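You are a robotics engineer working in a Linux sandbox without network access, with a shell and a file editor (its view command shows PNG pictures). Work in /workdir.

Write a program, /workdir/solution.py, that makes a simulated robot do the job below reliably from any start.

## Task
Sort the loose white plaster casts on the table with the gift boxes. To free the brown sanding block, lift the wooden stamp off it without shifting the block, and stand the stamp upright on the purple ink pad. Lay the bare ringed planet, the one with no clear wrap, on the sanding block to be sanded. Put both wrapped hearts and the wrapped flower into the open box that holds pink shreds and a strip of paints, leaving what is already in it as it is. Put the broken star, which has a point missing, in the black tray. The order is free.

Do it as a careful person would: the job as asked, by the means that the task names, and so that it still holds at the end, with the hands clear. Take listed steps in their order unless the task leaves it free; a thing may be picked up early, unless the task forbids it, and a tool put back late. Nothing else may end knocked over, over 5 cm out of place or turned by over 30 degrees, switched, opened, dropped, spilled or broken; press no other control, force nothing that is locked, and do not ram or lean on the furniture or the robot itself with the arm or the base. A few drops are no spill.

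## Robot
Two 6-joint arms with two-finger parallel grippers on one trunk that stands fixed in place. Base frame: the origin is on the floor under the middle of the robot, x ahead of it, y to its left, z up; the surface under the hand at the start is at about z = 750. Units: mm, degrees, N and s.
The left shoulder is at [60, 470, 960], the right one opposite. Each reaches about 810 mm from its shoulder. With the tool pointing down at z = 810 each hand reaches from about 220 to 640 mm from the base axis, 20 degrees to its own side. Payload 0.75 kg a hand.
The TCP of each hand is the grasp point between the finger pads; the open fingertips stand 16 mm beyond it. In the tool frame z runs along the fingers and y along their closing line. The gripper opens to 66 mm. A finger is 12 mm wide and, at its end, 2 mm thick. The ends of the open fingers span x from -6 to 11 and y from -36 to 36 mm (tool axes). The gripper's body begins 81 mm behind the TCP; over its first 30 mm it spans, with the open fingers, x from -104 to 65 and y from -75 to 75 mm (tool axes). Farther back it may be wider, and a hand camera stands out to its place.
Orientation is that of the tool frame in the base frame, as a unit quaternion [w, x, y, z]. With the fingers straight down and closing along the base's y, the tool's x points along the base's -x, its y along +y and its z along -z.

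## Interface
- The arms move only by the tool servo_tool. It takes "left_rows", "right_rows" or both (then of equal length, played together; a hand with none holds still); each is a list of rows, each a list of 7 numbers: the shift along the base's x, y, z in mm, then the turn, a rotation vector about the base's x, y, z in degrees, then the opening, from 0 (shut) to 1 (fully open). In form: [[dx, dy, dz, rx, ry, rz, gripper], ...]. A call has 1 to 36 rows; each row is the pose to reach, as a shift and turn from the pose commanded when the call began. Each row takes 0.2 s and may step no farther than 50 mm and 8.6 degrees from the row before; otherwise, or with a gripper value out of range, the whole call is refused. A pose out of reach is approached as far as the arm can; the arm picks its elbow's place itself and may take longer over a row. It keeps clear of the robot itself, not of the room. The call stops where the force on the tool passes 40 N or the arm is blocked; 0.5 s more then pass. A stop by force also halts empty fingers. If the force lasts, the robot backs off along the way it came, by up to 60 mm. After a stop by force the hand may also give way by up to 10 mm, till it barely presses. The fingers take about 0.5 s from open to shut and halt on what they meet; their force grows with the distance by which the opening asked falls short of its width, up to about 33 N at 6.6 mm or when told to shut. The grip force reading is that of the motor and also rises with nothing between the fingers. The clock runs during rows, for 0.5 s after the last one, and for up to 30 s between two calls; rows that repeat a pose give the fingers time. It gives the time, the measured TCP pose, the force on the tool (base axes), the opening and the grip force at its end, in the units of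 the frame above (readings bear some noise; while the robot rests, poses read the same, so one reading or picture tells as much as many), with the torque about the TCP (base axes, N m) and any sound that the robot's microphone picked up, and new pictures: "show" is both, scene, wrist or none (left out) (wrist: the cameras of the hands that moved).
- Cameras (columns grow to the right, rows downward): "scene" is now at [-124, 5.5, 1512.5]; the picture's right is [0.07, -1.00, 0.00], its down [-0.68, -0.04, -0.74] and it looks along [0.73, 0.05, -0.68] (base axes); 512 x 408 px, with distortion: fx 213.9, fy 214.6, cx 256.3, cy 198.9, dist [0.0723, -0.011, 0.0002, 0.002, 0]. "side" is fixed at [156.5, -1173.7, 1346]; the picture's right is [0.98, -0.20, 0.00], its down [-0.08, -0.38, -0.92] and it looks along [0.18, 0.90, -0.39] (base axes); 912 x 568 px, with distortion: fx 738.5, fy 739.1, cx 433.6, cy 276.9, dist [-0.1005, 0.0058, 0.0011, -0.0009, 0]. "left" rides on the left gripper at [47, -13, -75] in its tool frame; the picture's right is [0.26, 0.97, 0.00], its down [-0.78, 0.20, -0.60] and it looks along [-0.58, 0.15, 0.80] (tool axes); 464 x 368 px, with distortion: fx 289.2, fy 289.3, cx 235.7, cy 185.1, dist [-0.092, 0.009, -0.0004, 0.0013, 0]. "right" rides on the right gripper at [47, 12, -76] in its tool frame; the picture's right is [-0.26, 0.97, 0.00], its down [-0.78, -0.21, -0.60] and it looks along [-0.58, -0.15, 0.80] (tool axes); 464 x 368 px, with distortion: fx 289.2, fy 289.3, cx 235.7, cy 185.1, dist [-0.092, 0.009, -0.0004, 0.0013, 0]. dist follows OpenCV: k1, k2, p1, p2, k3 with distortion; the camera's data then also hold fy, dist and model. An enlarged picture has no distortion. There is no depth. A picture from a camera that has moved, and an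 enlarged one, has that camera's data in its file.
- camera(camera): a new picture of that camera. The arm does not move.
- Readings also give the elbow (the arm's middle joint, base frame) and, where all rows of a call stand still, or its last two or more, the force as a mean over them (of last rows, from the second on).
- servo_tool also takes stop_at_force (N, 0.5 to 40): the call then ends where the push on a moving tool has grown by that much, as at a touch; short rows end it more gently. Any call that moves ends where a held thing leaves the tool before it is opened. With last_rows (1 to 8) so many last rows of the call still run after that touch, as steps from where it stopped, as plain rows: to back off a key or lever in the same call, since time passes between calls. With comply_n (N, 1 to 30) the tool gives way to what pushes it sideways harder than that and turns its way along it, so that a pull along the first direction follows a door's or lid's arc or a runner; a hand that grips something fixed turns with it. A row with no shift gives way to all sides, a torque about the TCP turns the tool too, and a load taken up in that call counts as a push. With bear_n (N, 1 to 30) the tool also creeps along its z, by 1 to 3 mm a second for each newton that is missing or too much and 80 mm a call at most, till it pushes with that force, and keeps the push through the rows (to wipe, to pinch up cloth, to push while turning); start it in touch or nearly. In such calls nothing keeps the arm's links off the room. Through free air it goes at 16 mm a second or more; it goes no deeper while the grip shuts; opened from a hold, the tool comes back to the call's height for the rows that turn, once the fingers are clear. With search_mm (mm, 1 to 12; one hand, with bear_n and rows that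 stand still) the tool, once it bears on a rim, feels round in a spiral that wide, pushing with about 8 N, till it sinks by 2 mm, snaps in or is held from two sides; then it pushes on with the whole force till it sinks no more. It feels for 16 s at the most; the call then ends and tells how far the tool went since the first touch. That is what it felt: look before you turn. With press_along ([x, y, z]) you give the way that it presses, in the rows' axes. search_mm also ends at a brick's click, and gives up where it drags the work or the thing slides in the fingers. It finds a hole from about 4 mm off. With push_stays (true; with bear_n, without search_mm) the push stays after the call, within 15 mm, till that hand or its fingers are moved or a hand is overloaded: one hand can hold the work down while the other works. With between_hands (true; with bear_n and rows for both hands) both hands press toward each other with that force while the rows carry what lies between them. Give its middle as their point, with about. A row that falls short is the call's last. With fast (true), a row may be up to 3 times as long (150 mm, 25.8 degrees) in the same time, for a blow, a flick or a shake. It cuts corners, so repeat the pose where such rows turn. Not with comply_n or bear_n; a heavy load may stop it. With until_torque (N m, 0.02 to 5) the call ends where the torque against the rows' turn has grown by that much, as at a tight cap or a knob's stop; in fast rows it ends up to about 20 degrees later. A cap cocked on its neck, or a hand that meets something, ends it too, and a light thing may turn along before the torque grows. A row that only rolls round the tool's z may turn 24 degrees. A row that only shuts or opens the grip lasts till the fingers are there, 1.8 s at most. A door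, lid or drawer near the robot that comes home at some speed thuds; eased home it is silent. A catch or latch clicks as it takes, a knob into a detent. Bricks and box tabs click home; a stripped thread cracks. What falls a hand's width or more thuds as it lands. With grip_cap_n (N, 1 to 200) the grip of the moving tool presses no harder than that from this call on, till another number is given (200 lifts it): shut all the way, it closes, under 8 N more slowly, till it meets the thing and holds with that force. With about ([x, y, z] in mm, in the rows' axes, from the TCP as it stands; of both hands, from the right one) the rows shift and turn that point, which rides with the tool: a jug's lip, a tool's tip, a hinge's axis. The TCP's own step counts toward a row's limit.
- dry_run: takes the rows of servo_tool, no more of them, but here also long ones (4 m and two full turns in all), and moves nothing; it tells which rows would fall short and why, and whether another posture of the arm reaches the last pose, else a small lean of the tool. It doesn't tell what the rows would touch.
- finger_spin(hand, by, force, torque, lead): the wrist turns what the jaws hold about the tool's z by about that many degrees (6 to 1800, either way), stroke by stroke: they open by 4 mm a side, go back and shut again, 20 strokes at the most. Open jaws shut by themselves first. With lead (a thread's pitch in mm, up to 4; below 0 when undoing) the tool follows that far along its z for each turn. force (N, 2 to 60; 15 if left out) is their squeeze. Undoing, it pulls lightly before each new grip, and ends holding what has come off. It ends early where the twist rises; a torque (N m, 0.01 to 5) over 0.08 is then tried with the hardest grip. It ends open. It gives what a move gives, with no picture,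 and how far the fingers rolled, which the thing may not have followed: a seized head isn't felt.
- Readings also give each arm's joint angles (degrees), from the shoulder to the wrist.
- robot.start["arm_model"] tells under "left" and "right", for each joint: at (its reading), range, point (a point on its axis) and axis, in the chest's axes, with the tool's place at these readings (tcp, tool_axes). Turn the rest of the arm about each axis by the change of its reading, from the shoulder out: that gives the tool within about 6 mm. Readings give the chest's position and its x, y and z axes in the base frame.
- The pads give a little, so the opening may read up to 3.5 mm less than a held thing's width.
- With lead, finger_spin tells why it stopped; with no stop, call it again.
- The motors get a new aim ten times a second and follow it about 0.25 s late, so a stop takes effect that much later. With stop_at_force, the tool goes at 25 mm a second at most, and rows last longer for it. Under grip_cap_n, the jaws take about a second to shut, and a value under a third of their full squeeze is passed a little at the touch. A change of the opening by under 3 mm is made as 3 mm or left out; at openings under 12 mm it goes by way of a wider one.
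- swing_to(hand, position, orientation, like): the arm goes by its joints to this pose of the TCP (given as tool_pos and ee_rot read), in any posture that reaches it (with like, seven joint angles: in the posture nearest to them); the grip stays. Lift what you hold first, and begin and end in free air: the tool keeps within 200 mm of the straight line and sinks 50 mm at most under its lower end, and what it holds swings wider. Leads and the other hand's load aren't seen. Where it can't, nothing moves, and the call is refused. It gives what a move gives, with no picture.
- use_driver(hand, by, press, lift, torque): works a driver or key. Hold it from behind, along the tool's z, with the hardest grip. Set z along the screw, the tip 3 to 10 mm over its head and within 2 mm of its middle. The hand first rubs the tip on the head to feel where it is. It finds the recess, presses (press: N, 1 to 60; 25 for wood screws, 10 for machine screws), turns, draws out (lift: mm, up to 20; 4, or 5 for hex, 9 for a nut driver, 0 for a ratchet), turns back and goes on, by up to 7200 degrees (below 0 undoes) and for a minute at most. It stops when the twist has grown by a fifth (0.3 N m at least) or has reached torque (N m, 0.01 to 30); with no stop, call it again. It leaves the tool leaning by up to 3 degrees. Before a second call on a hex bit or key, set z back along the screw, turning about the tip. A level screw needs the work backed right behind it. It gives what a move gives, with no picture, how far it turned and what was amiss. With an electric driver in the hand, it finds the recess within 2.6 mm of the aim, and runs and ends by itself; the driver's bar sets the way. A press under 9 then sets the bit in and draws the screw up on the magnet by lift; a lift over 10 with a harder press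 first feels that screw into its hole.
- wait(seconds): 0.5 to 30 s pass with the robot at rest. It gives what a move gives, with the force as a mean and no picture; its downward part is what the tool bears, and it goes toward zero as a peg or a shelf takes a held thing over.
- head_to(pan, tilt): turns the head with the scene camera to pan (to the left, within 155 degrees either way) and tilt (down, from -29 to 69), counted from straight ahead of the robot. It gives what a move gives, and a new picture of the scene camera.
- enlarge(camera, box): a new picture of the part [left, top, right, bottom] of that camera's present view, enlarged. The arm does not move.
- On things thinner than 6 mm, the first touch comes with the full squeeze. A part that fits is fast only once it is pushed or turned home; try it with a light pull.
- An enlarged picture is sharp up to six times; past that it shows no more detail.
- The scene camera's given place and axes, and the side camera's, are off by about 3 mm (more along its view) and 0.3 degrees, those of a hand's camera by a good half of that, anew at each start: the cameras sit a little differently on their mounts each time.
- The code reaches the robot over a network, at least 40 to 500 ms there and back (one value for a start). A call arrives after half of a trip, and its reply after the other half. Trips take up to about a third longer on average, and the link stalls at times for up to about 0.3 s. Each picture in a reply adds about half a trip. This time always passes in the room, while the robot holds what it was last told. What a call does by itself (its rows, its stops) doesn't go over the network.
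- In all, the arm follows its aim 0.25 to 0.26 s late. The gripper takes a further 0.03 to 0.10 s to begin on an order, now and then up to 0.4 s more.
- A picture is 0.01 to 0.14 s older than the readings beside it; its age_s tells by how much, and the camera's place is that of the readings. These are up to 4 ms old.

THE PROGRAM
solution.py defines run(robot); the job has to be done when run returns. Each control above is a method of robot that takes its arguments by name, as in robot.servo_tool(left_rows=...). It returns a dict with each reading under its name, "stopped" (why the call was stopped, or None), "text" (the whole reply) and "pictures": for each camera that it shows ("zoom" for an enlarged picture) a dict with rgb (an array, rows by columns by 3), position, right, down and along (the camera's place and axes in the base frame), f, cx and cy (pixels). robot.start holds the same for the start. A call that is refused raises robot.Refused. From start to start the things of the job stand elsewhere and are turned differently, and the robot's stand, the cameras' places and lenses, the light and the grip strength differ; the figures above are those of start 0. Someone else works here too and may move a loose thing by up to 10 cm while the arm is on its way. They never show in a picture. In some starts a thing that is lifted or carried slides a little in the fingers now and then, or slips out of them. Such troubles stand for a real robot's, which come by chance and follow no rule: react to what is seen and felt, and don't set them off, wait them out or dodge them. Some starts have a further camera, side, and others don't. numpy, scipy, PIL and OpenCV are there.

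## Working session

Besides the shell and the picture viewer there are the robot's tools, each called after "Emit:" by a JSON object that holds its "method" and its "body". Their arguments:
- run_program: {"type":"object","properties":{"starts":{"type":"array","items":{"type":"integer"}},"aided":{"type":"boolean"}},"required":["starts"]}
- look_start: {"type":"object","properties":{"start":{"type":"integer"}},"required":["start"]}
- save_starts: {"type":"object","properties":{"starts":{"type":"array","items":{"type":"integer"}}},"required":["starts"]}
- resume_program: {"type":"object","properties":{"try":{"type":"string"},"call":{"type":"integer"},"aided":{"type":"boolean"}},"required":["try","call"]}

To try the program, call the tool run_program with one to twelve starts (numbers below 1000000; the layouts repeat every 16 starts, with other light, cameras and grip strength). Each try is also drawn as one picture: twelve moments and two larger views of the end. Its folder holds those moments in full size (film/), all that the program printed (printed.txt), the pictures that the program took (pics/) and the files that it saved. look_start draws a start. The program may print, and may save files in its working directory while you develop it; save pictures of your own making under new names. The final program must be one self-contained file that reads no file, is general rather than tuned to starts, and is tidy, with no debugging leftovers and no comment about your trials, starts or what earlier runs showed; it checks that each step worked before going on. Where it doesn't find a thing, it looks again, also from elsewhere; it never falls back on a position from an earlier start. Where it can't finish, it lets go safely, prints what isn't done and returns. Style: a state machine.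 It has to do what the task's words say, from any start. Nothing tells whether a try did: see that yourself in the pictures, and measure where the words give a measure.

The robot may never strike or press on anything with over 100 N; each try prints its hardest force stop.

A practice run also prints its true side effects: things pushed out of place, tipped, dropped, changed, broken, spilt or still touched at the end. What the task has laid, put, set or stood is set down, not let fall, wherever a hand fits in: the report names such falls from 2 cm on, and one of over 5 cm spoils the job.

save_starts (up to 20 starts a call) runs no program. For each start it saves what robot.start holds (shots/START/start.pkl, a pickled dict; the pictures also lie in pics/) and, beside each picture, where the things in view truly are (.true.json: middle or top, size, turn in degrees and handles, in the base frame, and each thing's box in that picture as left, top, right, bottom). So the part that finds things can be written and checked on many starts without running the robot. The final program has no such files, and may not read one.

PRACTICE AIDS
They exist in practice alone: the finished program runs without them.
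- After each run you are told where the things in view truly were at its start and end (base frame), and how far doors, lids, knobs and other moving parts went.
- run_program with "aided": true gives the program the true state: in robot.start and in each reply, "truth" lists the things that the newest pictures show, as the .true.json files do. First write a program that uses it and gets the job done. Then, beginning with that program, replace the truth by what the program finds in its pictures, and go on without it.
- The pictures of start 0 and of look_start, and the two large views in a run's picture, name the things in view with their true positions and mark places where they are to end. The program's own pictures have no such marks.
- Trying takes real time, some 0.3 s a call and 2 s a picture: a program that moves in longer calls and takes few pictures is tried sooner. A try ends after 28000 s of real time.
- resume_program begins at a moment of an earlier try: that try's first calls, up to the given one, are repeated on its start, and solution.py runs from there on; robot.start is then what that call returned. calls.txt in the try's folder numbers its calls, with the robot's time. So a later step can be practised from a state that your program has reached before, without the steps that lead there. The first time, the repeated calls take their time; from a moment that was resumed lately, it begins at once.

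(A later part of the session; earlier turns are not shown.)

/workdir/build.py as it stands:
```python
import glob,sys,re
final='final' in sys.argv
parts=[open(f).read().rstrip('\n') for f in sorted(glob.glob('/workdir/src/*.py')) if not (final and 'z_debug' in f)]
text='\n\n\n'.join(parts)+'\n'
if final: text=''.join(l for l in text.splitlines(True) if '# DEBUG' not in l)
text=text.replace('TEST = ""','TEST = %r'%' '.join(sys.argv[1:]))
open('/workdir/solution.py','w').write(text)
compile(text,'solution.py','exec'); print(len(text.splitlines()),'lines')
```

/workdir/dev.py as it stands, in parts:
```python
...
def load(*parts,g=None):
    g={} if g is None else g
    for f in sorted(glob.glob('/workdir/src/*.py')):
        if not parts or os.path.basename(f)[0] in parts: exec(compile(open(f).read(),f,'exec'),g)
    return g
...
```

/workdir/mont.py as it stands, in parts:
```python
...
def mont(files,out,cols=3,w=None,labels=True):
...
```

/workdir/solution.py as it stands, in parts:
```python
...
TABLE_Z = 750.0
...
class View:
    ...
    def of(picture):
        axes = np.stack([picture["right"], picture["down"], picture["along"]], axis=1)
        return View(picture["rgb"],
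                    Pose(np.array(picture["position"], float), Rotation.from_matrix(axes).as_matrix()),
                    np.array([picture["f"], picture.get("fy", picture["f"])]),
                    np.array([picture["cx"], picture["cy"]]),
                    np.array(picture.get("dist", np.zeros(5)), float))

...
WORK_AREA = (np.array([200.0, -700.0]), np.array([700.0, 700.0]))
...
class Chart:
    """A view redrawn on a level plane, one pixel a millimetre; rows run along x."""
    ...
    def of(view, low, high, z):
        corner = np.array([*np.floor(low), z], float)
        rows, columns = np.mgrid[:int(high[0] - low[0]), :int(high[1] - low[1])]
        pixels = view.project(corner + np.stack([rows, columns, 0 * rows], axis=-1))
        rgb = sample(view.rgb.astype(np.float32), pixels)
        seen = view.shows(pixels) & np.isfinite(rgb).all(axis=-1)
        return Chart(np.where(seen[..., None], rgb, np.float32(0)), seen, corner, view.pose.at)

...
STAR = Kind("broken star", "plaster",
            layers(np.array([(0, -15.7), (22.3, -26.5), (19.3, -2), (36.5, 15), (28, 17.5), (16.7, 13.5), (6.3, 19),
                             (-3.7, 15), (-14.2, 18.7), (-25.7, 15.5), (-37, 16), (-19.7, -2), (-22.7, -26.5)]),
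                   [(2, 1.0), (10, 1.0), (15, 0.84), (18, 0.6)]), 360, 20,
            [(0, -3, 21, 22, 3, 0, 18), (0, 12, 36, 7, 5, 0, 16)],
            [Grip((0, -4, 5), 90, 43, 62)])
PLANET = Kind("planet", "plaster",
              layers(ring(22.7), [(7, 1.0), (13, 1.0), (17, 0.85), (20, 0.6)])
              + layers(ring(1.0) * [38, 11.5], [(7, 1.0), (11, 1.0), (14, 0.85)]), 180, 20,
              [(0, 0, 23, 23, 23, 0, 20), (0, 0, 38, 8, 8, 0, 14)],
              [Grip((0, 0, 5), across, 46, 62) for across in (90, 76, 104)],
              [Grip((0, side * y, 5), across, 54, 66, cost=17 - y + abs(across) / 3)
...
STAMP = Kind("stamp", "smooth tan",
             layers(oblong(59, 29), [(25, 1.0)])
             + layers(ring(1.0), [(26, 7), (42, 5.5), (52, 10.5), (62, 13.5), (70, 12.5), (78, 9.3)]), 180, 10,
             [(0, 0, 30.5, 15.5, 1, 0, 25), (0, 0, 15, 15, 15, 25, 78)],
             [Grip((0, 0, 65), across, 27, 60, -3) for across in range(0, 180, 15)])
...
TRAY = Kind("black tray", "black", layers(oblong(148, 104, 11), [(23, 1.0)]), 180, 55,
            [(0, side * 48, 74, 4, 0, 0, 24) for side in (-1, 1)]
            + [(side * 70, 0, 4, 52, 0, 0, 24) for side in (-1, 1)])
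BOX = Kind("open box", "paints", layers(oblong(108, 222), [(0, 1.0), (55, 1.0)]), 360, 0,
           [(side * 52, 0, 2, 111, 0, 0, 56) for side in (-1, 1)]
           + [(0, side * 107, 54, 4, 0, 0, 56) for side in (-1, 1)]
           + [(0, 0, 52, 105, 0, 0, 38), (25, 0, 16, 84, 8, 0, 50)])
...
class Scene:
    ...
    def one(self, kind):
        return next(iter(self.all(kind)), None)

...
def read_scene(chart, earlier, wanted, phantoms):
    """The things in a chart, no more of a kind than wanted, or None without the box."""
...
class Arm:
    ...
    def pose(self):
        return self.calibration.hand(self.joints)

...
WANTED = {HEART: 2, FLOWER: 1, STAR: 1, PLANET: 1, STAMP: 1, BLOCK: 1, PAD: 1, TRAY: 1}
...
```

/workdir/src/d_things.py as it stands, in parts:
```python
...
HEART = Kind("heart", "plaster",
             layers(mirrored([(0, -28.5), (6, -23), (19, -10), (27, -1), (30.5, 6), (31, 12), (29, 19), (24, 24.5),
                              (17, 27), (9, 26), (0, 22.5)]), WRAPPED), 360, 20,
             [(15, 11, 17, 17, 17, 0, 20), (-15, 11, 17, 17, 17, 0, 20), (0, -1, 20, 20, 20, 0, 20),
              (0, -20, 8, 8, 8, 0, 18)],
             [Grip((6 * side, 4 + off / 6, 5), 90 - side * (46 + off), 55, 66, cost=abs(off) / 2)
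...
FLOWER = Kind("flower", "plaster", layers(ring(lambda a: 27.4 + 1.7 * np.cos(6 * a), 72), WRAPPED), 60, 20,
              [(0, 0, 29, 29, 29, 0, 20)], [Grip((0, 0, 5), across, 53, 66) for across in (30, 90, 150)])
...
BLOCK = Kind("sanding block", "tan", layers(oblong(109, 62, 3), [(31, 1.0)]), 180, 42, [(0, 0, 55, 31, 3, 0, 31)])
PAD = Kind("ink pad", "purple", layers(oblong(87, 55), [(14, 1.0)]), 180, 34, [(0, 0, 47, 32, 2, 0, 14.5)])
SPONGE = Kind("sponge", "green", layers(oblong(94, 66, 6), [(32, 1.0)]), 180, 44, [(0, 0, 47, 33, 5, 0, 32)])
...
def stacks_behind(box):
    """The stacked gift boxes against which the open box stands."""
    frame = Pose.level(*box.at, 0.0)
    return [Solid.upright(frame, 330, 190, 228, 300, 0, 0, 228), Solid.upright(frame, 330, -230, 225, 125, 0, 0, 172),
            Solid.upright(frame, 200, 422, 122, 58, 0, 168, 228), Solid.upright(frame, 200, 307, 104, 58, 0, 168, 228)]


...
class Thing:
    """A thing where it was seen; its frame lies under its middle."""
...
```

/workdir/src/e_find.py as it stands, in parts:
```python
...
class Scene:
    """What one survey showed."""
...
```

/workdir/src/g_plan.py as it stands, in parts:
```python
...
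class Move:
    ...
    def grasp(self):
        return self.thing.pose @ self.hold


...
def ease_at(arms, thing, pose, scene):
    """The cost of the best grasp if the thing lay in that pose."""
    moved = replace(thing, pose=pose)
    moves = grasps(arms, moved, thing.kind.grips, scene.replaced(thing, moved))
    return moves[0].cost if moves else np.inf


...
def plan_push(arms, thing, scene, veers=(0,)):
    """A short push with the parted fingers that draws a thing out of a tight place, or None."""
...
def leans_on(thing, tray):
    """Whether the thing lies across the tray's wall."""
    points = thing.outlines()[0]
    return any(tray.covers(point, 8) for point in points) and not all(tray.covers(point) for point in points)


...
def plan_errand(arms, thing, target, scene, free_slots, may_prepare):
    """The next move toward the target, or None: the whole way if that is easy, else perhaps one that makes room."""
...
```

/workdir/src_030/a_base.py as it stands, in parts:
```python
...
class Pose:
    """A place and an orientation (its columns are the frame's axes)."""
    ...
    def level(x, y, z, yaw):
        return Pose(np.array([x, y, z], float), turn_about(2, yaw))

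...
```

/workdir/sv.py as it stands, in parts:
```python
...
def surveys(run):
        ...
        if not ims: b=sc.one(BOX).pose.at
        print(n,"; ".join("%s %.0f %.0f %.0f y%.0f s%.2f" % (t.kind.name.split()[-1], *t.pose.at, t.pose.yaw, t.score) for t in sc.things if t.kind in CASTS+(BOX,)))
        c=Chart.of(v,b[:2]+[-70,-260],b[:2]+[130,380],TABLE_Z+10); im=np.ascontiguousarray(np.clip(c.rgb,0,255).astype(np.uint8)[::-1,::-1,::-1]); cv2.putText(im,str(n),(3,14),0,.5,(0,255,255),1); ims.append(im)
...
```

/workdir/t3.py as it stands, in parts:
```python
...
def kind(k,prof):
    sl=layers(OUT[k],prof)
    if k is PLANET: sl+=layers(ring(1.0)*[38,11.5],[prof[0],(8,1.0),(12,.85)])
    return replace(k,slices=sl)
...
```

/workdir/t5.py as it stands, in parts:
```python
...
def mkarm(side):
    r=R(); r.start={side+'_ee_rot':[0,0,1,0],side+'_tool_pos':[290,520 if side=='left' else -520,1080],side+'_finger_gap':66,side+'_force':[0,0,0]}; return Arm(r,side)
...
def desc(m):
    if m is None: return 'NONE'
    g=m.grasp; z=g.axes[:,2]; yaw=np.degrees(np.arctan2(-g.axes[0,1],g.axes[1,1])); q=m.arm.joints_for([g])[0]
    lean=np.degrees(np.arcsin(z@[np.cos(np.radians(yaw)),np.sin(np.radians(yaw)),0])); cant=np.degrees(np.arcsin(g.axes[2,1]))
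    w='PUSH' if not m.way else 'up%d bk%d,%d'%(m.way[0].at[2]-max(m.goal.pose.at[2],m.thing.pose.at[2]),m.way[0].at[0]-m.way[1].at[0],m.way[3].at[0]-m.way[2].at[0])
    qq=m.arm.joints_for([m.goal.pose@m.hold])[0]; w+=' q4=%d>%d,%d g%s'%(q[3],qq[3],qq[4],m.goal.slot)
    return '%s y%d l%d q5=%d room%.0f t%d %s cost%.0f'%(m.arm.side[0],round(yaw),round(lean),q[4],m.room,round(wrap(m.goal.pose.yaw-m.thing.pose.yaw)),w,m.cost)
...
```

View /workdir/v/a.png

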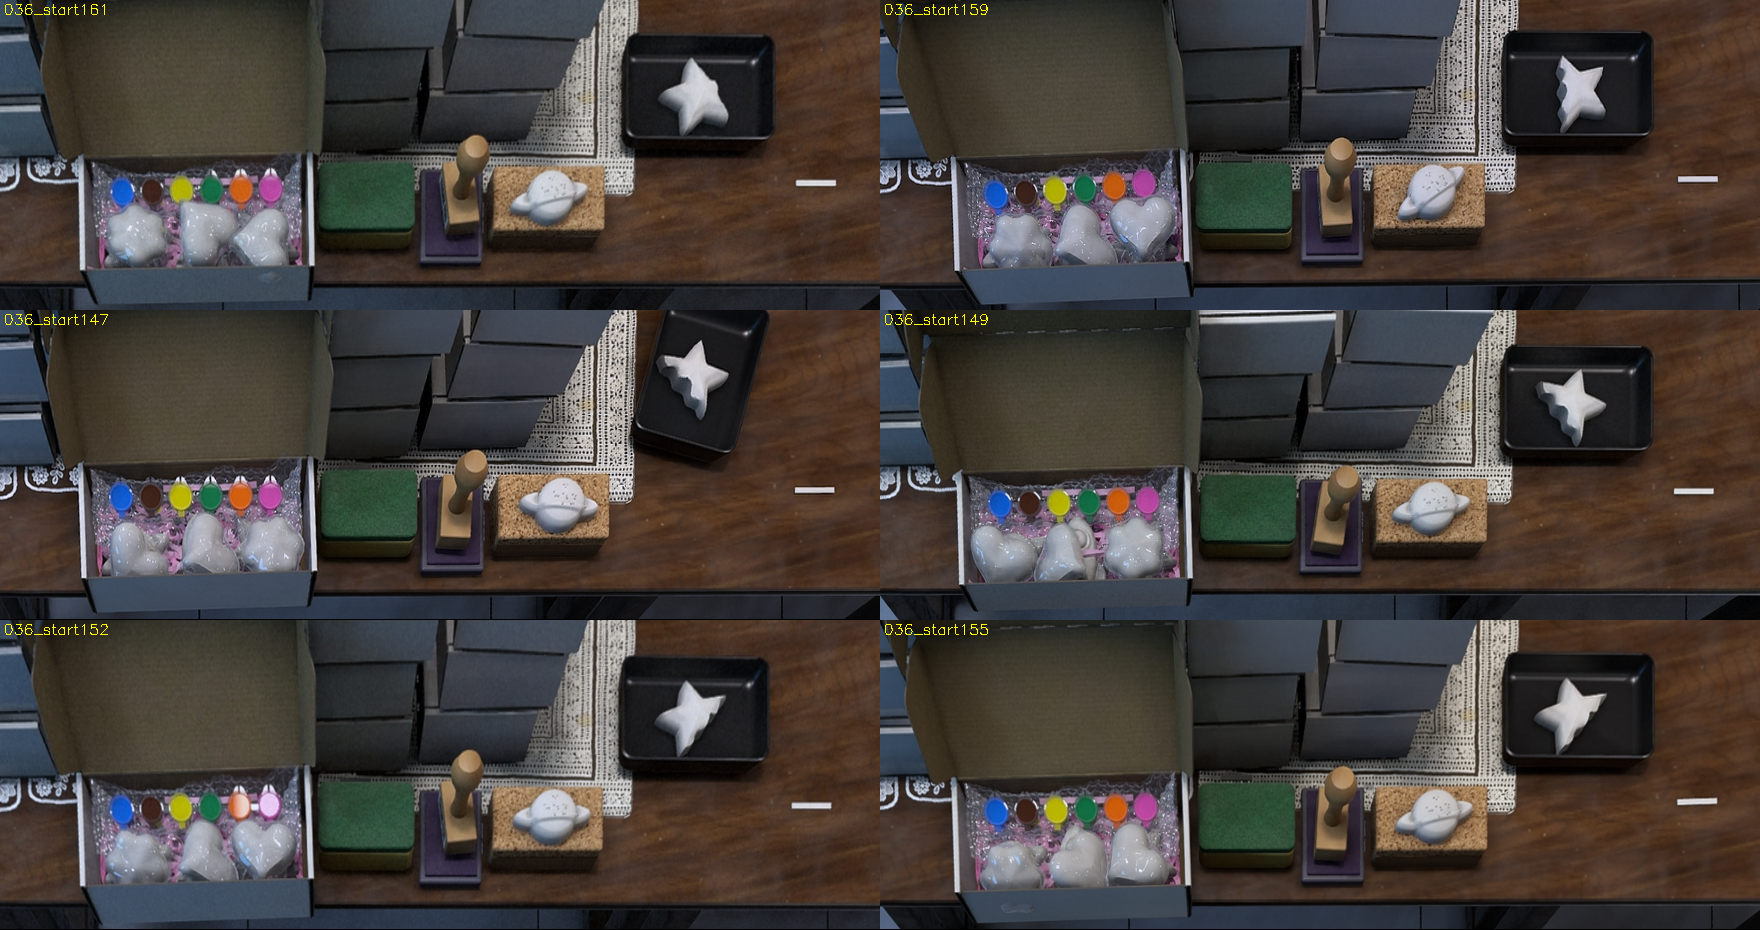

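Emit:
{"method": "run_program", "body": {"starts": [148,151,153,154,156]}}

```text
start 148: the program ran to its end; ended at 460 s after 266 calls; force stops 0; side effects: none; picture: runs/037_start148/film.png
truly, at the start (base frame, mm): stamp middle [414.0, -270.0, 820.0], turned -90.0 degrees; ink pad middle [410.0, -176.0, 757.0], turned 0.0 degrees; wrapped plaster heart middle [393.0, 303.0, 760.0], turned 176.0 degrees; sample box top [382.0, 79.0, 753.0], turned -88.0 degrees; wrapped plaster flower middle [416.0, 399.0, 760.0], turned -38.0 degrees; wrapped plaster heart middle [413.0, -90.0, 793.0], turned -90.0 degrees; plaster planet middle [415.0, -350.0, 761.0], turned 0.0 degrees; sanding block middle [415.0, -270.0, 766.0], turned -90.0 degrees; broken plaster star middle [409.0, -442.0, 759.0], turned 160.0 degrees; black tray top [530.0, -420.0, 754.0], turned -89.0 degrees; sample box tuck flap middle [476.0, 82.0, 928.0], turned to 59.0 degrees (shut 0.0, open 90.0); sample box lid middle [456.0, 81.0, 855.0], turned to 115.0 degrees (shut 0.0, open 150.0); green paint pot lid middle [409.0, 66.0, 797.0], turned to -0.0 degrees (shut 0.0, open 160.0); yellow paint pot lid middle [408.0, 95.0, 797.0], turned to -0.0 degrees (shut 0.0, open 160.0); orange paint pot lid middle [409.0, 38.0, 797.0], turned to -0.0 degrees (shut 0.0, open 160.0); brown paint pot lid middle [407.0, 124.0, 797.0], turned to -0.0 degrees (shut 0.0, open 160.0)
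truly, at the end (base frame, mm): stamp middle [411.0, -174.0, 803.0], turned -175.0 degrees; ink pad middle [412.0, -174.0, 757.0], turned 0.0 degrees; wrapped plaster heart middle [352.0, 71.0, 802.0], turned -125.0 degrees; wrapped plaster flower middle [349.0, 134.0, 795.0], turned -54.0 degrees; wrapped plaster heart middle [356.0, 11.0, 799.0], turned -180.0 degrees; plaster planet middle [411.0, -265.0, 790.0], turned -83.0 degrees; sanding block middle [415.0, -271.0, 766.0], turned -90.0 degrees; broken plaster star middle [534.0, -416.0, 764.0], turned 160.0 degrees; black tray top [530.0, -420.0, 754.0], turned -89.0 degrees; gift box lid middle [573.0, 485.0, 965.0], turned to -0.0 degrees (shut 0.0, open 150.0); gift box middle [573.0, 501.0, 948.0], turned -1.0 degrees; gift box lid middle [592.0, 402.0, 965.0], turned to -0.0 degrees (shut 0.0, open 150.0); gift box lid middle [592.0, 498.0, 909.0], turned to -0.0 degrees (shut 0.0, open 150.0); gift box middle [592.0, 386.0, 948.0], turned 180.0 degrees; gift box middle [592.0, 514.0, 892.0], turned 1.0 degrees; card offcut middle [450.0, -550.0, 751.0], turned -90.0 degrees
truly, parts that move: sample box tuck flap turns from 0 (shut) to 90 (open) degrees: 59 at the start, 59 to 59 on the way, 59 at the end; sample box lid turns from 0 (shut) to 150 (open) degrees: 115 at the start, 115 to 116.7 on the way, 116.7 at the end; green paint pot lid turns from 0 (shut) to 160 (open) degrees: -0 at the start, -0 to -0 on the way, -0 at the end; yellow paint pot lid turns from 0 (shut) to 160 (open) degrees: -0 at the start, -0 to -0 on the way, -0 at the end; orange paint pot lid turns from 0 (shut) to 160 (open) degrees: -0 at the start, -0 to -0 on the way, -0 at the end; brown paint pot lid turns from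 0 (shut) to 160 (open) degrees: -0 at the start, -0 to -0 on the way, -0 at the end; gift box lid turns from 0 (shut) to 150 (open) degrees: -0 at the start, -0 to -0 on the way, -0 at the end; gift box lid turns from 0 (shut) to 150 (open) degrees: -0 at the start, -0 to -0 on the way, -0 at the end
Trouble in 'grip': the fingers missed the heart
Done.

start 151: the program ran to its end; ended at 658 s after 320 calls; force stops 0; side effects: none; picture: runs/037_start151/film.png
truly, at the start (base frame, mm): stamp middle [414.0, -270.0, 820.0], turned -90.0 degrees; ink pad middle [410.0, -176.0, 757.0], turned 0.0 degrees; wrapped plaster heart middle [413.0, 240.0, 760.0], turned -90.0 degrees; sample box top [382.0, 79.0, 753.0], turned -88.0 degrees; wrapped plaster flower middle [410.0, 312.0, 760.0], turned 4.0 degrees; wrapped plaster heart middle [413.0, -90.0, 793.0], turned -90.0 degrees; plaster planet middle [415.0, -350.0, 761.0], turned 0.0 degrees; sanding block middle [415.0, -270.0, 766.0], turned -90.0 degrees; broken plaster star middle [394.0, -459.0, 759.0], turned 93.0 degrees; black tray top [530.0, -420.0, 754.0], turned -89.0 degrees; sample box tuck flap middle [476.0, 82.0, 928.0], turned to 59.0 degrees (shut 0.0, open 90.0); sample box lid middle [456.0, 81.0, 855.0], turned to 115.0 degrees (shut 0.0, open 150.0); gift box lid middle [596.0, -234.0, 909.0], turned to -0.0 degrees (shut 0.0, open 150.0); gift box middle [597.0, -218.0, 892.0], turned -2.0 degrees; orange paint pot lid middle [409.0, 38.0, 797.0], turned to -0.0 degrees (shut 0.0, open 160.0); pink paint pot lid middle [410.0, 9.0, 797.0], turned to -0.0 degrees (shut 0.0, open 160.0)
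truly, at the end (base frame, mm): stamp middle [409.0, -176.0, 803.0], turned -153.0 degrees; ink pad middle [410.0, -176.0, 757.0], turned 0.0 degrees; wrapped plaster heart middle [354.0, 83.0, 802.0], turned -74.0 degrees; sample box top [379.0, 77.0, 753.0], turned -89.0 degrees; wrapped plaster flower middle [344.0, 136.0, 790.0], turned -85.0 degrees; wrapped plaster heart middle [358.0, 18.0, 798.0], turned -176.0 degrees; plaster planet middle [409.0, -270.0, 790.0], turned -86.0 degrees; sanding block middle [413.0, -271.0, 766.0], turned -90.0 degrees; broken plaster star middle [446.0, -489.0, 759.0], turned 93.0 degrees; black tray top [531.0, -418.0, 754.0], turned -90.0 degrees; gift box lid middle [573.0, 485.0, 965.0], turned to -0.0 degrees (shut 0.0, open 150.0); gift box middle [573.0, 501.0, 948.0], turned -1.0 degrees; gift box lid middle [592.0, 402.0, 965.0], turned to -0.0 degrees (shut 0.0, open 150.0); gift box lid middle [592.0, 498.0, 909.0], turned to -0.0 degrees (shut 0.0, open 150.0); gift box middle [592.0, 386.0, 948.0], turned 180.0 degrees; gift box middle [592.0, 514.0, 892.0], turned 1.0 degrees
truly, parts that move: sample box tuck flap turns from 0 (shut) to 90 (open) degrees: 59 at the start, 59 to 59 on the way, 59 at the end; sample box lid turns from 0 (shut) to 150 (open) degrees: 115 at the start, 115 to 116.9 on the way, 116.9 at the end; gift box lid turns from 0 (shut) to 150 (open) degrees: -0 at the start, -0 to -0 on the way, -0 at the end; orange paint pot lid turns from 0 (shut) to 160 (open) degrees: -0 at the start, -0 to -0 on the way, -0 at the end; pink paint pot lid turns from 0 (shut) to 160 (open) degrees: -0 at the start, -0 to -0 on the way, -0 at the end; gift box lid turns from 0 (shut) to 150 (open) degrees: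 -0 at the start, -0 to -0 on the way, -0 at the end; gift box lid turns from 0 (shut) to 150 (open) degrees: -0 at the start, -0 to -0 on the way, -0 at the end; gift box lid turns from 0 (shut) to 150 (open) degrees: -0 at the start, -0 to -0 on the way, -0 at the end
Trouble in 'grip': the fingers missed the broken star
Not done: the broken star isn't at the black tray.

start 153: the program ran to its end; ended at 399 s after 237 calls; force stops 0; side effects: none; picture: runs/037_start153/film.png
truly, at the start (base frame, mm): stamp middle [464.0, -270.0, 820.0], turned -90.0 degrees; ink pad middle [460.0, -176.0, 757.0], turned 0.0 degrees; wrapped plaster heart middle [458.0, 250.0, 760.0], turned -179.0 degrees; sample box top [432.0, 79.0, 753.0], turned -88.0 degrees; wrapped plaster flower middle [454.0, 357.0, 760.0], turned -149.0 degrees; wrapped plaster heart middle [463.0, -90.0, 793.0], turned -90.0 degrees; plaster planet middle [465.0, -350.0, 761.0], turned 0.0 degrees; sanding block middle [465.0, -270.0, 766.0], turned -90.0 degrees; broken plaster star middle [432.0, -514.0, 759.0], turned 10.0 degrees; black tray top [584.0, -430.0, 754.0], turned 101.0 degrees; sample box tuck flap middle [526.0, 82.0, 928.0], turned to 59.0 degrees (shut 0.0, open 90.0); sponge middle [465.0, -90.0, 767.0]; sample box lid middle [506.0, 81.0, 855.0], turned to 115.0 degrees (shut 0.0, open 150.0); gift box lid middle [646.0, -234.0, 909.0], turned to -0.0 degrees (shut 0.0, open 150.0); paper shred middle [399.0, 117.0, 781.0], its own corners [[379.0, 184.0, 799.0], [422.0, 52.0, 775.0], [425.0, 55.0, 774.0], [384.0, 184.0, 799.0]], 100% lying open; gift box middle [647.0, -218.0, 892.0], turned -2.0 degrees
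truly, at the end (base frame, mm): stamp middle [460.0, -175.0, 803.0], turned -171.0 degrees; ink pad middle [461.0, -176.0, 757.0], turned 0.0 degrees; wrapped plaster heart middle [409.0, 74.0, 803.0], turned -123.0 degrees; sample box top [434.0, 78.0, 753.0], turned -90.0 degrees; wrapped plaster flower middle [418.0, 138.0, 799.0], turned -161.0 degrees; wrapped plaster heart middle [400.0, 10.0, 794.0], turned -139.0 degrees; plaster planet middle [460.0, -267.0, 790.0], turned 68.0 degrees; sanding block middle [465.0, -270.0, 766.0], turned -91.0 degrees; broken plaster star middle [580.0, -436.0, 764.0], turned 9.0 degrees; black tray top [584.0, -430.0, 754.0], turned 101.0 degrees; gift box lid middle [623.0, 485.0, 965.0], turned to -0.0 degrees (shut 0.0, open 150.0); gift box middle [623.0, 501.0, 948.0], turned -1.0 degrees; gift box lid middle [642.0, 402.0, 965.0], turned to -0.0 degrees (shut 0.0, open 150.0); gift box lid middle [642.0, 498.0, 909.0], turned to -0.0 degrees (shut 0.0, open 150.0); card offcut middle [500.0, -550.0, 751.0], turned -90.0 degrees; gift box middle [642.0, 514.0, 892.0], turned 1.0 degrees
truly, parts that move: sample box tuck flap turns from 0 (shut) to 90 (open) degrees: 59 at the start, 59 to 59 on the way, 59 at the end; sample box lid turns from 0 (shut) to 150 (open) degrees: 115 at the start, 115 to 115 on the way, 115 at the end; gift box lid turns from 0 (shut) to 150 (open) degrees: -0 at the start, -0 to -0 on the way, -0 at the end; gift box lid turns from 0 (shut) to 150 (open) degrees: -0 at the start, -0 to -0 on the way, -0 at the end; gift box lid turns from 0 (shut) to 150 (open) degrees: -0 at the start, -0 to -0 on the way, -0 at the end; gift box lid turns from 0 (shut) to 150 (open) degrees: -0 at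 the start, -0 to -0 on the way, -0 at the end; gift box lid turns from 0 (shut) to 150 (open) degrees: -0 at the start, -0 to -0 on the way, -0 at the end; gift box lid turns from 0 (shut) to 150 (open) degrees: -0 at the start, -0 to -0 on the way, -0 at the end
Trouble in 'aim': the stamp isn't where it was
Done.

start 154: the program ran to its end; ended at 411 s after 214 calls; force stops 0; side effects: none; picture: runs/037_start154/film.png
truly, at the start (base frame, mm): stamp middle [414.0, -170.0, 820.0], turned -90.0 degrees; ink pad middle [410.0, -76.0, 757.0], turned 0.0 degrees; wrapped plaster heart middle [406.0, 460.0, 760.0], turned -73.0 degrees; sample box top [382.0, 179.0, 753.0], turned -88.0 degrees; wrapped plaster flower middle [405.0, 548.0, 760.0], turned -66.0 degrees; wrapped plaster heart middle [413.0, 10.0, 793.0], turned -90.0 degrees; plaster planet middle [415.0, -250.0, 761.0], turned 0.0 degrees; sanding block middle [415.0, -170.0, 766.0], turned -90.0 degrees; broken plaster star middle [401.0, -484.0, 759.0], turned -1.0 degrees; black tray top [562.0, -342.0, 754.0], turned 70.0 degrees; sample box tuck flap middle [476.0, 182.0, 928.0], turned to 59.0 degrees (shut 0.0, open 90.0); sample box lid middle [456.0, 181.0, 855.0], turned to 115.0 degrees (shut 0.0, open 150.0); orange paint pot lid middle [409.0, 138.0, 797.0], turned to -0.0 degrees (shut 0.0, open 160.0); pink paint pot lid middle [410.0, 109.0, 797.0], turned to -0.0 degrees (shut 0.0, open 160.0); green paint pot lid middle [409.0, 166.0, 797.0], turned to -0.0 degrees (shut 0.0, open 160.0); yellow paint pot lid middle [408.0, 195.0, 797.0], turned to -0.0 degrees (shut 0.0, open 160.0)
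truly, at the end (base frame, mm): stamp middle [407.0, -76.0, 803.0], turned -7.0 degrees; ink pad middle [410.0, -76.0, 757.0], turned 0.0 degrees; wrapped plaster heart middle [356.0, 168.0, 801.0], turned -149.0 degrees; sample box top [384.0, 176.0, 753.0], turned -88.0 degrees; wrapped plaster flower middle [348.0, 237.0, 792.0], turned -97.0 degrees; wrapped plaster heart middle [367.0, 113.0, 798.0], turned -95.0 degrees; plaster planet middle [423.0, -163.0, 791.0], turned -39.0 degrees; sanding block middle [415.0, -170.0, 766.0], turned -90.0 degrees; broken plaster star middle [561.0, -347.0, 764.0], turned -1.0 degrees; black tray top [562.0, -342.0, 754.0], turned 70.0 degrees; gift box lid middle [573.0, 585.0, 965.0], turned to -0.0 degrees (shut 0.0, open 150.0); gift box lid middle [592.0, 502.0, 965.0], turned to -0.0 degrees (shut 0.0, open 150.0); gift box middle [573.0, 601.0, 948.0], turned 0.0 degrees; gift box middle [592.0, 486.0, 948.0], turned 180.0 degrees; gift box lid middle [592.0, 598.0, 909.0], turned to -0.0 degrees (shut 0.0, open 150.0); gift box lid middle [600.0, 479.0, 909.0], turned to -0.0 degrees (shut 0.0, open 150.0)
truly, parts that move: sample box tuck flap turns from 0 (shut) to 90 (open) degrees: 59 at the start, 59 to 59 on the way, 59 at the end; sample box lid turns from 0 (shut) to 150 (open) degrees: 115 at the start, 115 to 115 on the way, 115 at the end; orange paint pot lid turns from 0 (shut) to 160 (open) degrees: -0 at the start, -0 to -0 on the way, -0 at the end; pink paint pot lid turns from 0 (shut) to 160 (open) degrees: -0 at the start, -0 to -0 on the way, -0 at the end; green paint pot lid turns from 0 (shut) to 160 (open) degrees: -0 at the start, -0 to -0 on the way, -0 at the end; yellow paint pot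 lid turns from 0 (shut) to 160 (open) degrees: -0 at the start, -0 to -0 on the way, -0 at the end; gift box lid turns from 0 (shut) to 150 (open) degrees: -0 at the start, -0 to -0 on the way, -0 at the end; gift box lid turns from 0 (shut) to 150 (open) degrees: -0 at the start, -0 to -0 on the way, -0 at the end
Trouble in 'set_down': the right arm was stopped: stopped in row 5 (right hand): the held thing left the tool; the commanded pose is now the measured one
Done.

start 156: the program ran to its end; ended at 431 s after 247 calls; force stops 0; side effects: none; picture: runs/037_start156/film.png
truly, at the start (base frame, mm): stamp middle [314.0, -220.0, 820.0], turned -90.0 degrees; ink pad middle [310.0, -126.0, 757.0], turned 0.0 degrees; wrapped plaster heart middle [296.0, 295.0, 760.0], turned -9.0 degrees; sample box top [282.0, 129.0, 753.0], turned -88.0 degrees; wrapped plaster flower middle [281.0, 387.0, 760.0], turned 3.0 degrees; wrapped plaster heart middle [313.0, -40.0, 793.0], turned -90.0 degrees; plaster planet middle [315.0, -300.0, 761.0], turned 0.0 degrees; sanding block middle [315.0, -220.0, 766.0], turned -90.0 degrees; broken plaster star middle [286.0, -429.0, 759.0], turned 160.0 degrees; black tray top [430.0, -370.0, 754.0], turned -89.0 degrees; sample box tuck flap middle [376.0, 132.0, 928.0], turned to 59.0 degrees (shut 0.0, open 90.0); gift box lid middle [503.0, 94.0, 965.0], turned to -0.0 degrees (shut 0.0, open 150.0); gift box middle [503.0, 78.0, 948.0], turned -180.0 degrees; sample box lid middle [356.0, 131.0, 855.0], turned to 115.0 degrees (shut 0.0, open 150.0); gift box lid middle [506.0, 71.0, 909.0], turned to -0.0 degrees (shut 0.0, open 150.0); gift box lid middle [486.0, -19.0, 909.0], turned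 to -0.0 degrees (shut 0.0, open 150.0)
truly, at the end (base frame, mm): stamp middle [316.0, -128.0, 803.0], turned -172.0 degrees; ink pad middle [310.0, -126.0, 757.0], turned 0.0 degrees; wrapped plaster heart middle [256.0, 136.0, 800.0], turned -41.0 degrees; sample box top [283.0, 129.0, 753.0], turned -88.0 degrees; wrapped plaster flower middle [262.0, 65.0, 798.0], turned -135.0 degrees; wrapped plaster heart middle [244.0, 197.0, 789.0], turned -129.0 degrees; plaster planet middle [313.0, -213.0, 790.0], turned -78.0 degrees; sanding block middle [315.0, -220.0, 766.0], turned -90.0 degrees; broken plaster star middle [432.0, -365.0, 764.0], turned 159.0 degrees; black tray top [430.0, -370.0, 754.0], turned -89.0 degrees; gift box lid middle [473.0, 535.0, 965.0], turned to -0.0 degrees (shut 0.0, open 150.0); gift box middle [473.0, 551.0, 948.0], turned -1.0 degrees; gift box lid middle [492.0, 452.0, 965.0], turned to -0.0 degrees (shut 0.0, open 150.0); gift box middle [492.0, 436.0, 948.0], turned 180.0 degrees; gift box lid middle [492.0, 548.0, 909.0], turned to -0.0 degrees (shut 0.0, open 150.0); gift box middle [492.0, 564.0, 892.0], turned 1.0 degrees
truly, parts that move: sample box tuck flap turns from 0 (shut) to 90 (open) degrees: 59 at the start, 59 to 59 on the way, 59 at the end; gift box lid turns from 0 (shut) to 150 (open) degrees: -0 at the start, -0 to -0 on the way, -0 at the end; sample box lid turns from 0 (shut) to 150 (open) degrees: 115 at the start, 115 to 115 on the way, 115 at the end; gift box lid turns from 0 (shut) to 150 (open) degrees: -0 at the start, -0 to -0 on the way, -0 at the end; gift box lid turns from 0 (shut) to 150 (open) degrees: -0 at the start, -0 to -0 on the way, -0 at the end; gift box lid turns from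 0 (shut) to 150 (open) degrees: -0 at the start, -0 to -0 on the way, -0 at the end; gift box lid turns from 0 (shut) to 150 (open) degrees: -0 at the start, -0 to -0 on the way, -0 at the end; gift box lid turns from 0 (shut) to 150 (open) degrees: -0 at the start, -0 to -0 on the way, -0 at the end
Done.
```

```bash
cd /workdir; python3 build.py >/dev/null; cp solution.py v/dbg_035.py; cp v/final_035.py solution.py; head -20 t15.py; cat > t61.py <<'E'
from sv import *
run=sys.argv[1]; ims=[]; sc=None; S=surveys(run); keep=[]
for i,(n,v) in enumerate(S):
    if i+1<len(S) and S[i+1][0]-n<8: continue
    ch=Chart.of(v,*WORK_AREA,TABLE_Z+10); sc=read_scene(ch,sc,WANTED,[])
    if not ims: b=sc.one(BOX).pose.at
    print(n,"; ".join("%s %.0f %.0f %.0f y%.0f s%.2f" % (t.kind.name.split()[-1], *t.pose.at, t.pose.yaw, t.score) for t in sc.things if t.kind in (STAR,PLANET,TRAY,STAMP)))
    c=Chart.of(v,b[:2]+[-70,-700],b[:2]+[230,-260],TABLE_Z+10); im=np.ascontiguousarray(np.clip(np.nan_to_num(c.rgb),0,255).astype(np.uint8)[::-1,::-1,::-1]); cv2.putText(im,str(n),(3,14),0,.5,(0,255,255),1); ims.append(im)
    keep.append([(t.kind.name,t.pose.at,t.pose.yaw) for t in sc.things])
import pickle; pickle.dump(keep,open('v/sc151.pkl','wb'))
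mont(ims,'v/a.png',4,440)
E
timeout 200 python3 t61.py 037_start151
```

```text
from t5 import *
load('h','z',g=globals())
def scene_from(run,k=-1):
    v=view_of(globals(),sorted(glob.glob(f'runs/{run}/survey*.pkl'))[k]); v=replace(v,rgb=balanced(v.rgb)); return read_scene(Chart.of(v,*WORK_AREA,TABLE_Z+10),None,WANTED,[])
if __name__=='__main__':
    arms=[mkarm('left'),mkarm('right')]
    sc=scene_from('009_start0'); th=sc.one(PLANET)
    print(th.pose.at,th.pose.yaw,sc.one(BLOCK).pose.at)
    for f in PLANET.forks: print([ (round(m.room),round(m.cost)) for m in grasps(arms,th,[f],sc)[:4]])
    print(desc(plan_push(arms,th,sc)))
    sc=scene_from('009_start1'); th=sc.one(HEART); print(th.pose.at,th.pose.yaw)
    G=grasps(arms,th,HEART.grips,sc); print([(m.arm.side,round(m.room),round(m.cost)) for m in G[:20]])
    for m in G[:12]: print(desc(with_goal(m,goals_at(sc.one(BOX),th,[0.0]),sc)))
6 tray 526 -410 750 y89 s0.94; stamp 408 -260 781 y86 s0.47; planet 414 -341 750 y-1 s0.68; star 388 -446 750 y92 s0.63
73 tray 526 -410 750 y89 s1.02; stamp 409 -259 781 y84 s0.52; planet 414 -341 750 y-1 s0.68; star 388 -446 750 y92 s0.65
104 tray 526 -410 750 y89 s1.02; stamp 404 -168 764 y18 s0.56; planet 414 -341 750 y-1 s0.71; star 388 -446 750 y92 s0.63
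122 tray 526 -410 750 y89 s1.03; stamp 404 -168 764 y21 s0.57; planet 414 -341 750 y-1 s0.71; star 438 -476 750 y93 s0.60
140 tray 526 -410 750 y89 s1.04; stamp 404 -168 764 y21 s0.60; planet 414 -341 750 y-1 s0.71; star 438 -476 750 y93 s0.60
158 tray 527 -408 750 y89 s1.02; stamp 404 -168 764 y21 s0.59; planet 414 -341 750 y-1 s0.71; star 438 -476 750 y93 s0.60
176 tray 527 -408 750 y89 s1.03; stamp 404 -168 764 y21 s0.59; planet 414 -341 750 y-1 s0.71; star 438 -476 750 y93 s0.60
193 tray 527 -408 750 y89 s1.03; stamp 404 -167 764 y19 s0.59; planet 414 -341 750 y-1 s0.71; star 438 -476 750 y93 s0.60
210 tray 527 -408 750 y89 s1.03; stamp 404 -167 764 y21 s0.60; planet 414 -341 750 y-1 s0.71; star 438 -476 750 y93 s0.60
227 tray 527 -408 750 y89 s1.02; stamp 404 -167 764 y21 s0.60; planet 410 -369 750 y3 s0.82; star 438 -476 750 y93 s0.60
261 tray 527 -408 750 y89 s1.03; stamp 404 -168 764 y22 s0.58; planet 407 -261 781 y-86 s0.78; star 438 -476 750 y93 s0.60
290 tray 527 -408 750 y89 s1.03; stamp 404 -167 764 y21 s0.60; planet 407 -261 781 y-86 s0.77; star 438 -476 750 y93 s0.60
319 tray 527 -408 750 y89 s1.02; stamp 404 -168 764 y21 s0.58; planet 407 -261 781 y-86 s0.78; star 438 -476 750 y93 s0.60
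354 tray 527 -408 750 y89 s1.03; stamp 404 -168 764 y21 s0.57; planet 407 -261 781 y-86 s0.77; star 438 -476 750 y93 s0.60
```

View /workdir/v/a.png

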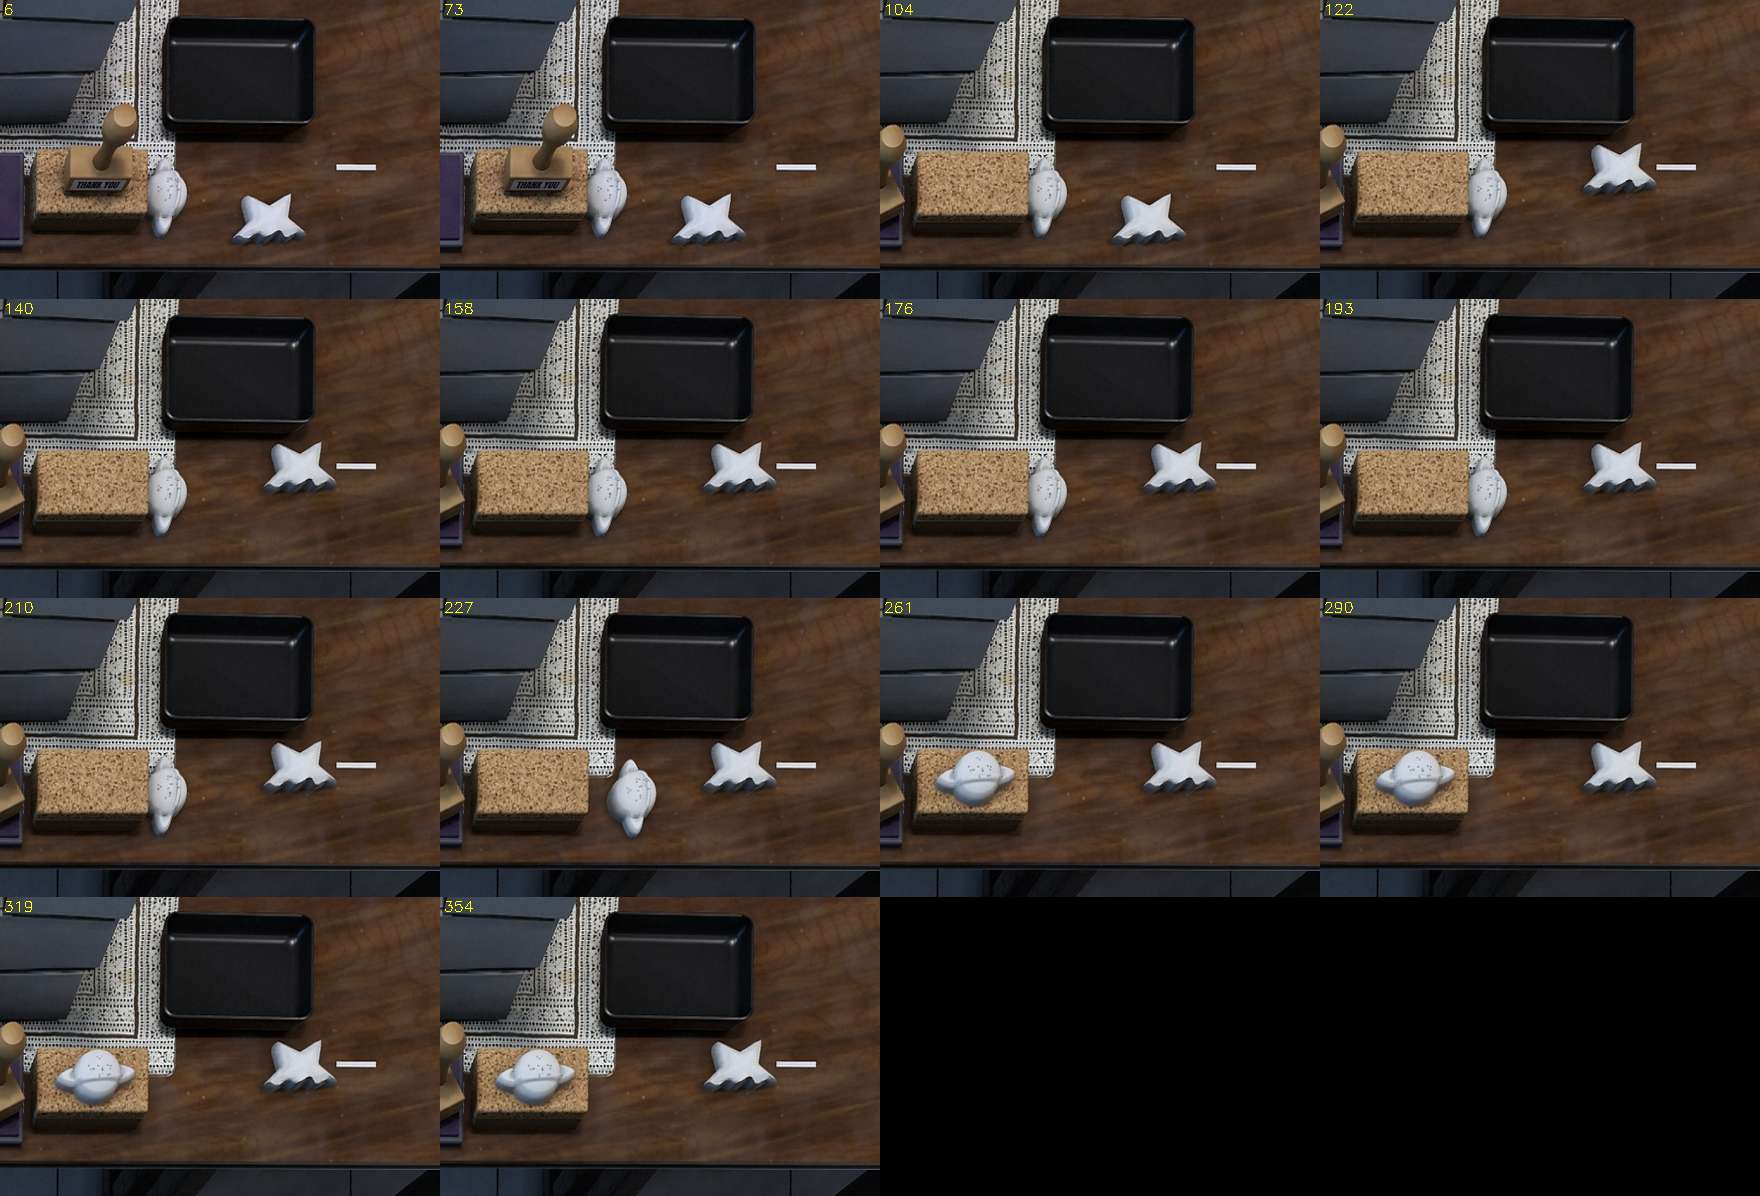

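```bash
cd /workdir; cat > t62.py <<'E'
from t15 import *
import pickle
K={k.name:k for k in (HEART,FLOWER,STAR,PLANET,STAMP,BLOCK,PAD,SPONGE,TRAY,BOX)}
def scene(i):
    T=[Thing(K[n],Pose.level(*at,yaw)) for n,at,yaw in pickle.load(open('v/sc151.pkl','rb'))[i]]
    return Scene(stacks_behind(T[0].pose),T,{})
if __name__=='__main__':
    arms=[mkarm('left'),mkarm('right')]
    sc=scene(3); th=sc.one(STAR); tray=sc.one(TRAY)
    print('leans',leans_on(th,tray),'ease',ease_at(arms,th,th.pose,sc))
    m=plan_errand(arms,th,tray,sc,[0.0],True); print(desc(m), m.grip, th.pose.at, m.goal.pose.at, m.goal.cost, m.grasp.at)
    for v in ((0,),(-25,25)):
        m=plan_push(arms,th,sc,v); print(m and (desc(m), m.grip, m.goal.pose.at, m.goal.cost))
E
timeout 200 python3 t62.py; sed -n 112,150p runs/037_start151/calls.txt | tr '\n' ';'; ls runs/037_start151/pics | grep right.png | tr '\n' ' '
```

```text
leans False ease inf
r y-102 l-32 q5=48 room1 t0 PUSH q4=44>47,45 gNone cost75 Grip(at=(np.float64(-10.606741922905064), np.float64(-0.9478667074897802), np.float64(5.0)), across=75, width=np.float64(47.62286194341681), opening=66.0, depth=12.0, cost=45.0) [ 437.5 -476.   750. ] [ 433.  -444.3  750. ] 90.0 [ 437.7 -492.8  766.3]
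('r y-102 l-32 q5=48 room1 t0 PUSH q4=44>47,45 gNone cost63', Grip(at=(np.float64(-10.606741922905064), np.float64(-0.9478667074897802), np.float64(5.0)), across=75, width=np.float64(47.62286194341681), opening=66.0, depth=12.0, cost=45.0), array([ 433. , -444.3,  750. ]), 90.0)
('r y-102 l-20 q5=41 room2 t0 PUSH q4=30>33,38 gNone cost57', Grip(at=(np.float64(-10.606741922905064), np.float64(-0.9478667074897802), np.float64(5.0)), across=75, width=np.float64(47.62286194341681), opening=66.0, depth=12.0, cost=45.0), array([ 420. , -449.2,  750. ]), np.float64(3.055792910314596))
112 230.1 s servo_tool;113 231.6 s servo_tool;114 234.2 s servo_tool;115 240.0 s servo_tool;116 240.3 s camera;117 240.8 s enlarge;118 241.2 s enlarge;119 241.6 s enlarge;120 242.1 s enlarge;121 246.4 s servo_tool;122 252.0 s servo_tool;123 252.3 s camera;124 254.7 s servo_tool;125 257.5 s servo_tool;126 258.7 s servo_tool;127 260.1 s servo_tool;128 262.5 s servo_tool;129 264.0 s servo_tool;130 266.6 s servo_tool;131 272.4 s servo_tool;132 272.7 s camera;133 273.1 s enlarge;134 273.6 s enlarge;135 274.1 s enlarge;136 274.6 s enlarge;137 278.9 s servo_tool;138 284.5 s servo_tool;139 284.7 s camera;140 287.3 s servo_tool;141 290.3 s servo_tool;142 291.5 s servo_tool;143 292.9 s servo_tool;144 295.3 s servo_tool;145 296.8 s servo_tool;146 299.4 s servo_tool;147 305.2 s servo_tool;148 305.4 s camera;149 305.9 s enlarge;150 306.3 s enlarge;000_right.png 032_right.png 034_right.png 037_right.png 039_right.png 042_right.png 049_right.png 056_right.png 081_right.png 087_right.png 111_right.png 129_right.png 146_right.png 164_right.png 182_right.png 199_right.png 216_right.png 233_right.png 247_right.png 
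```

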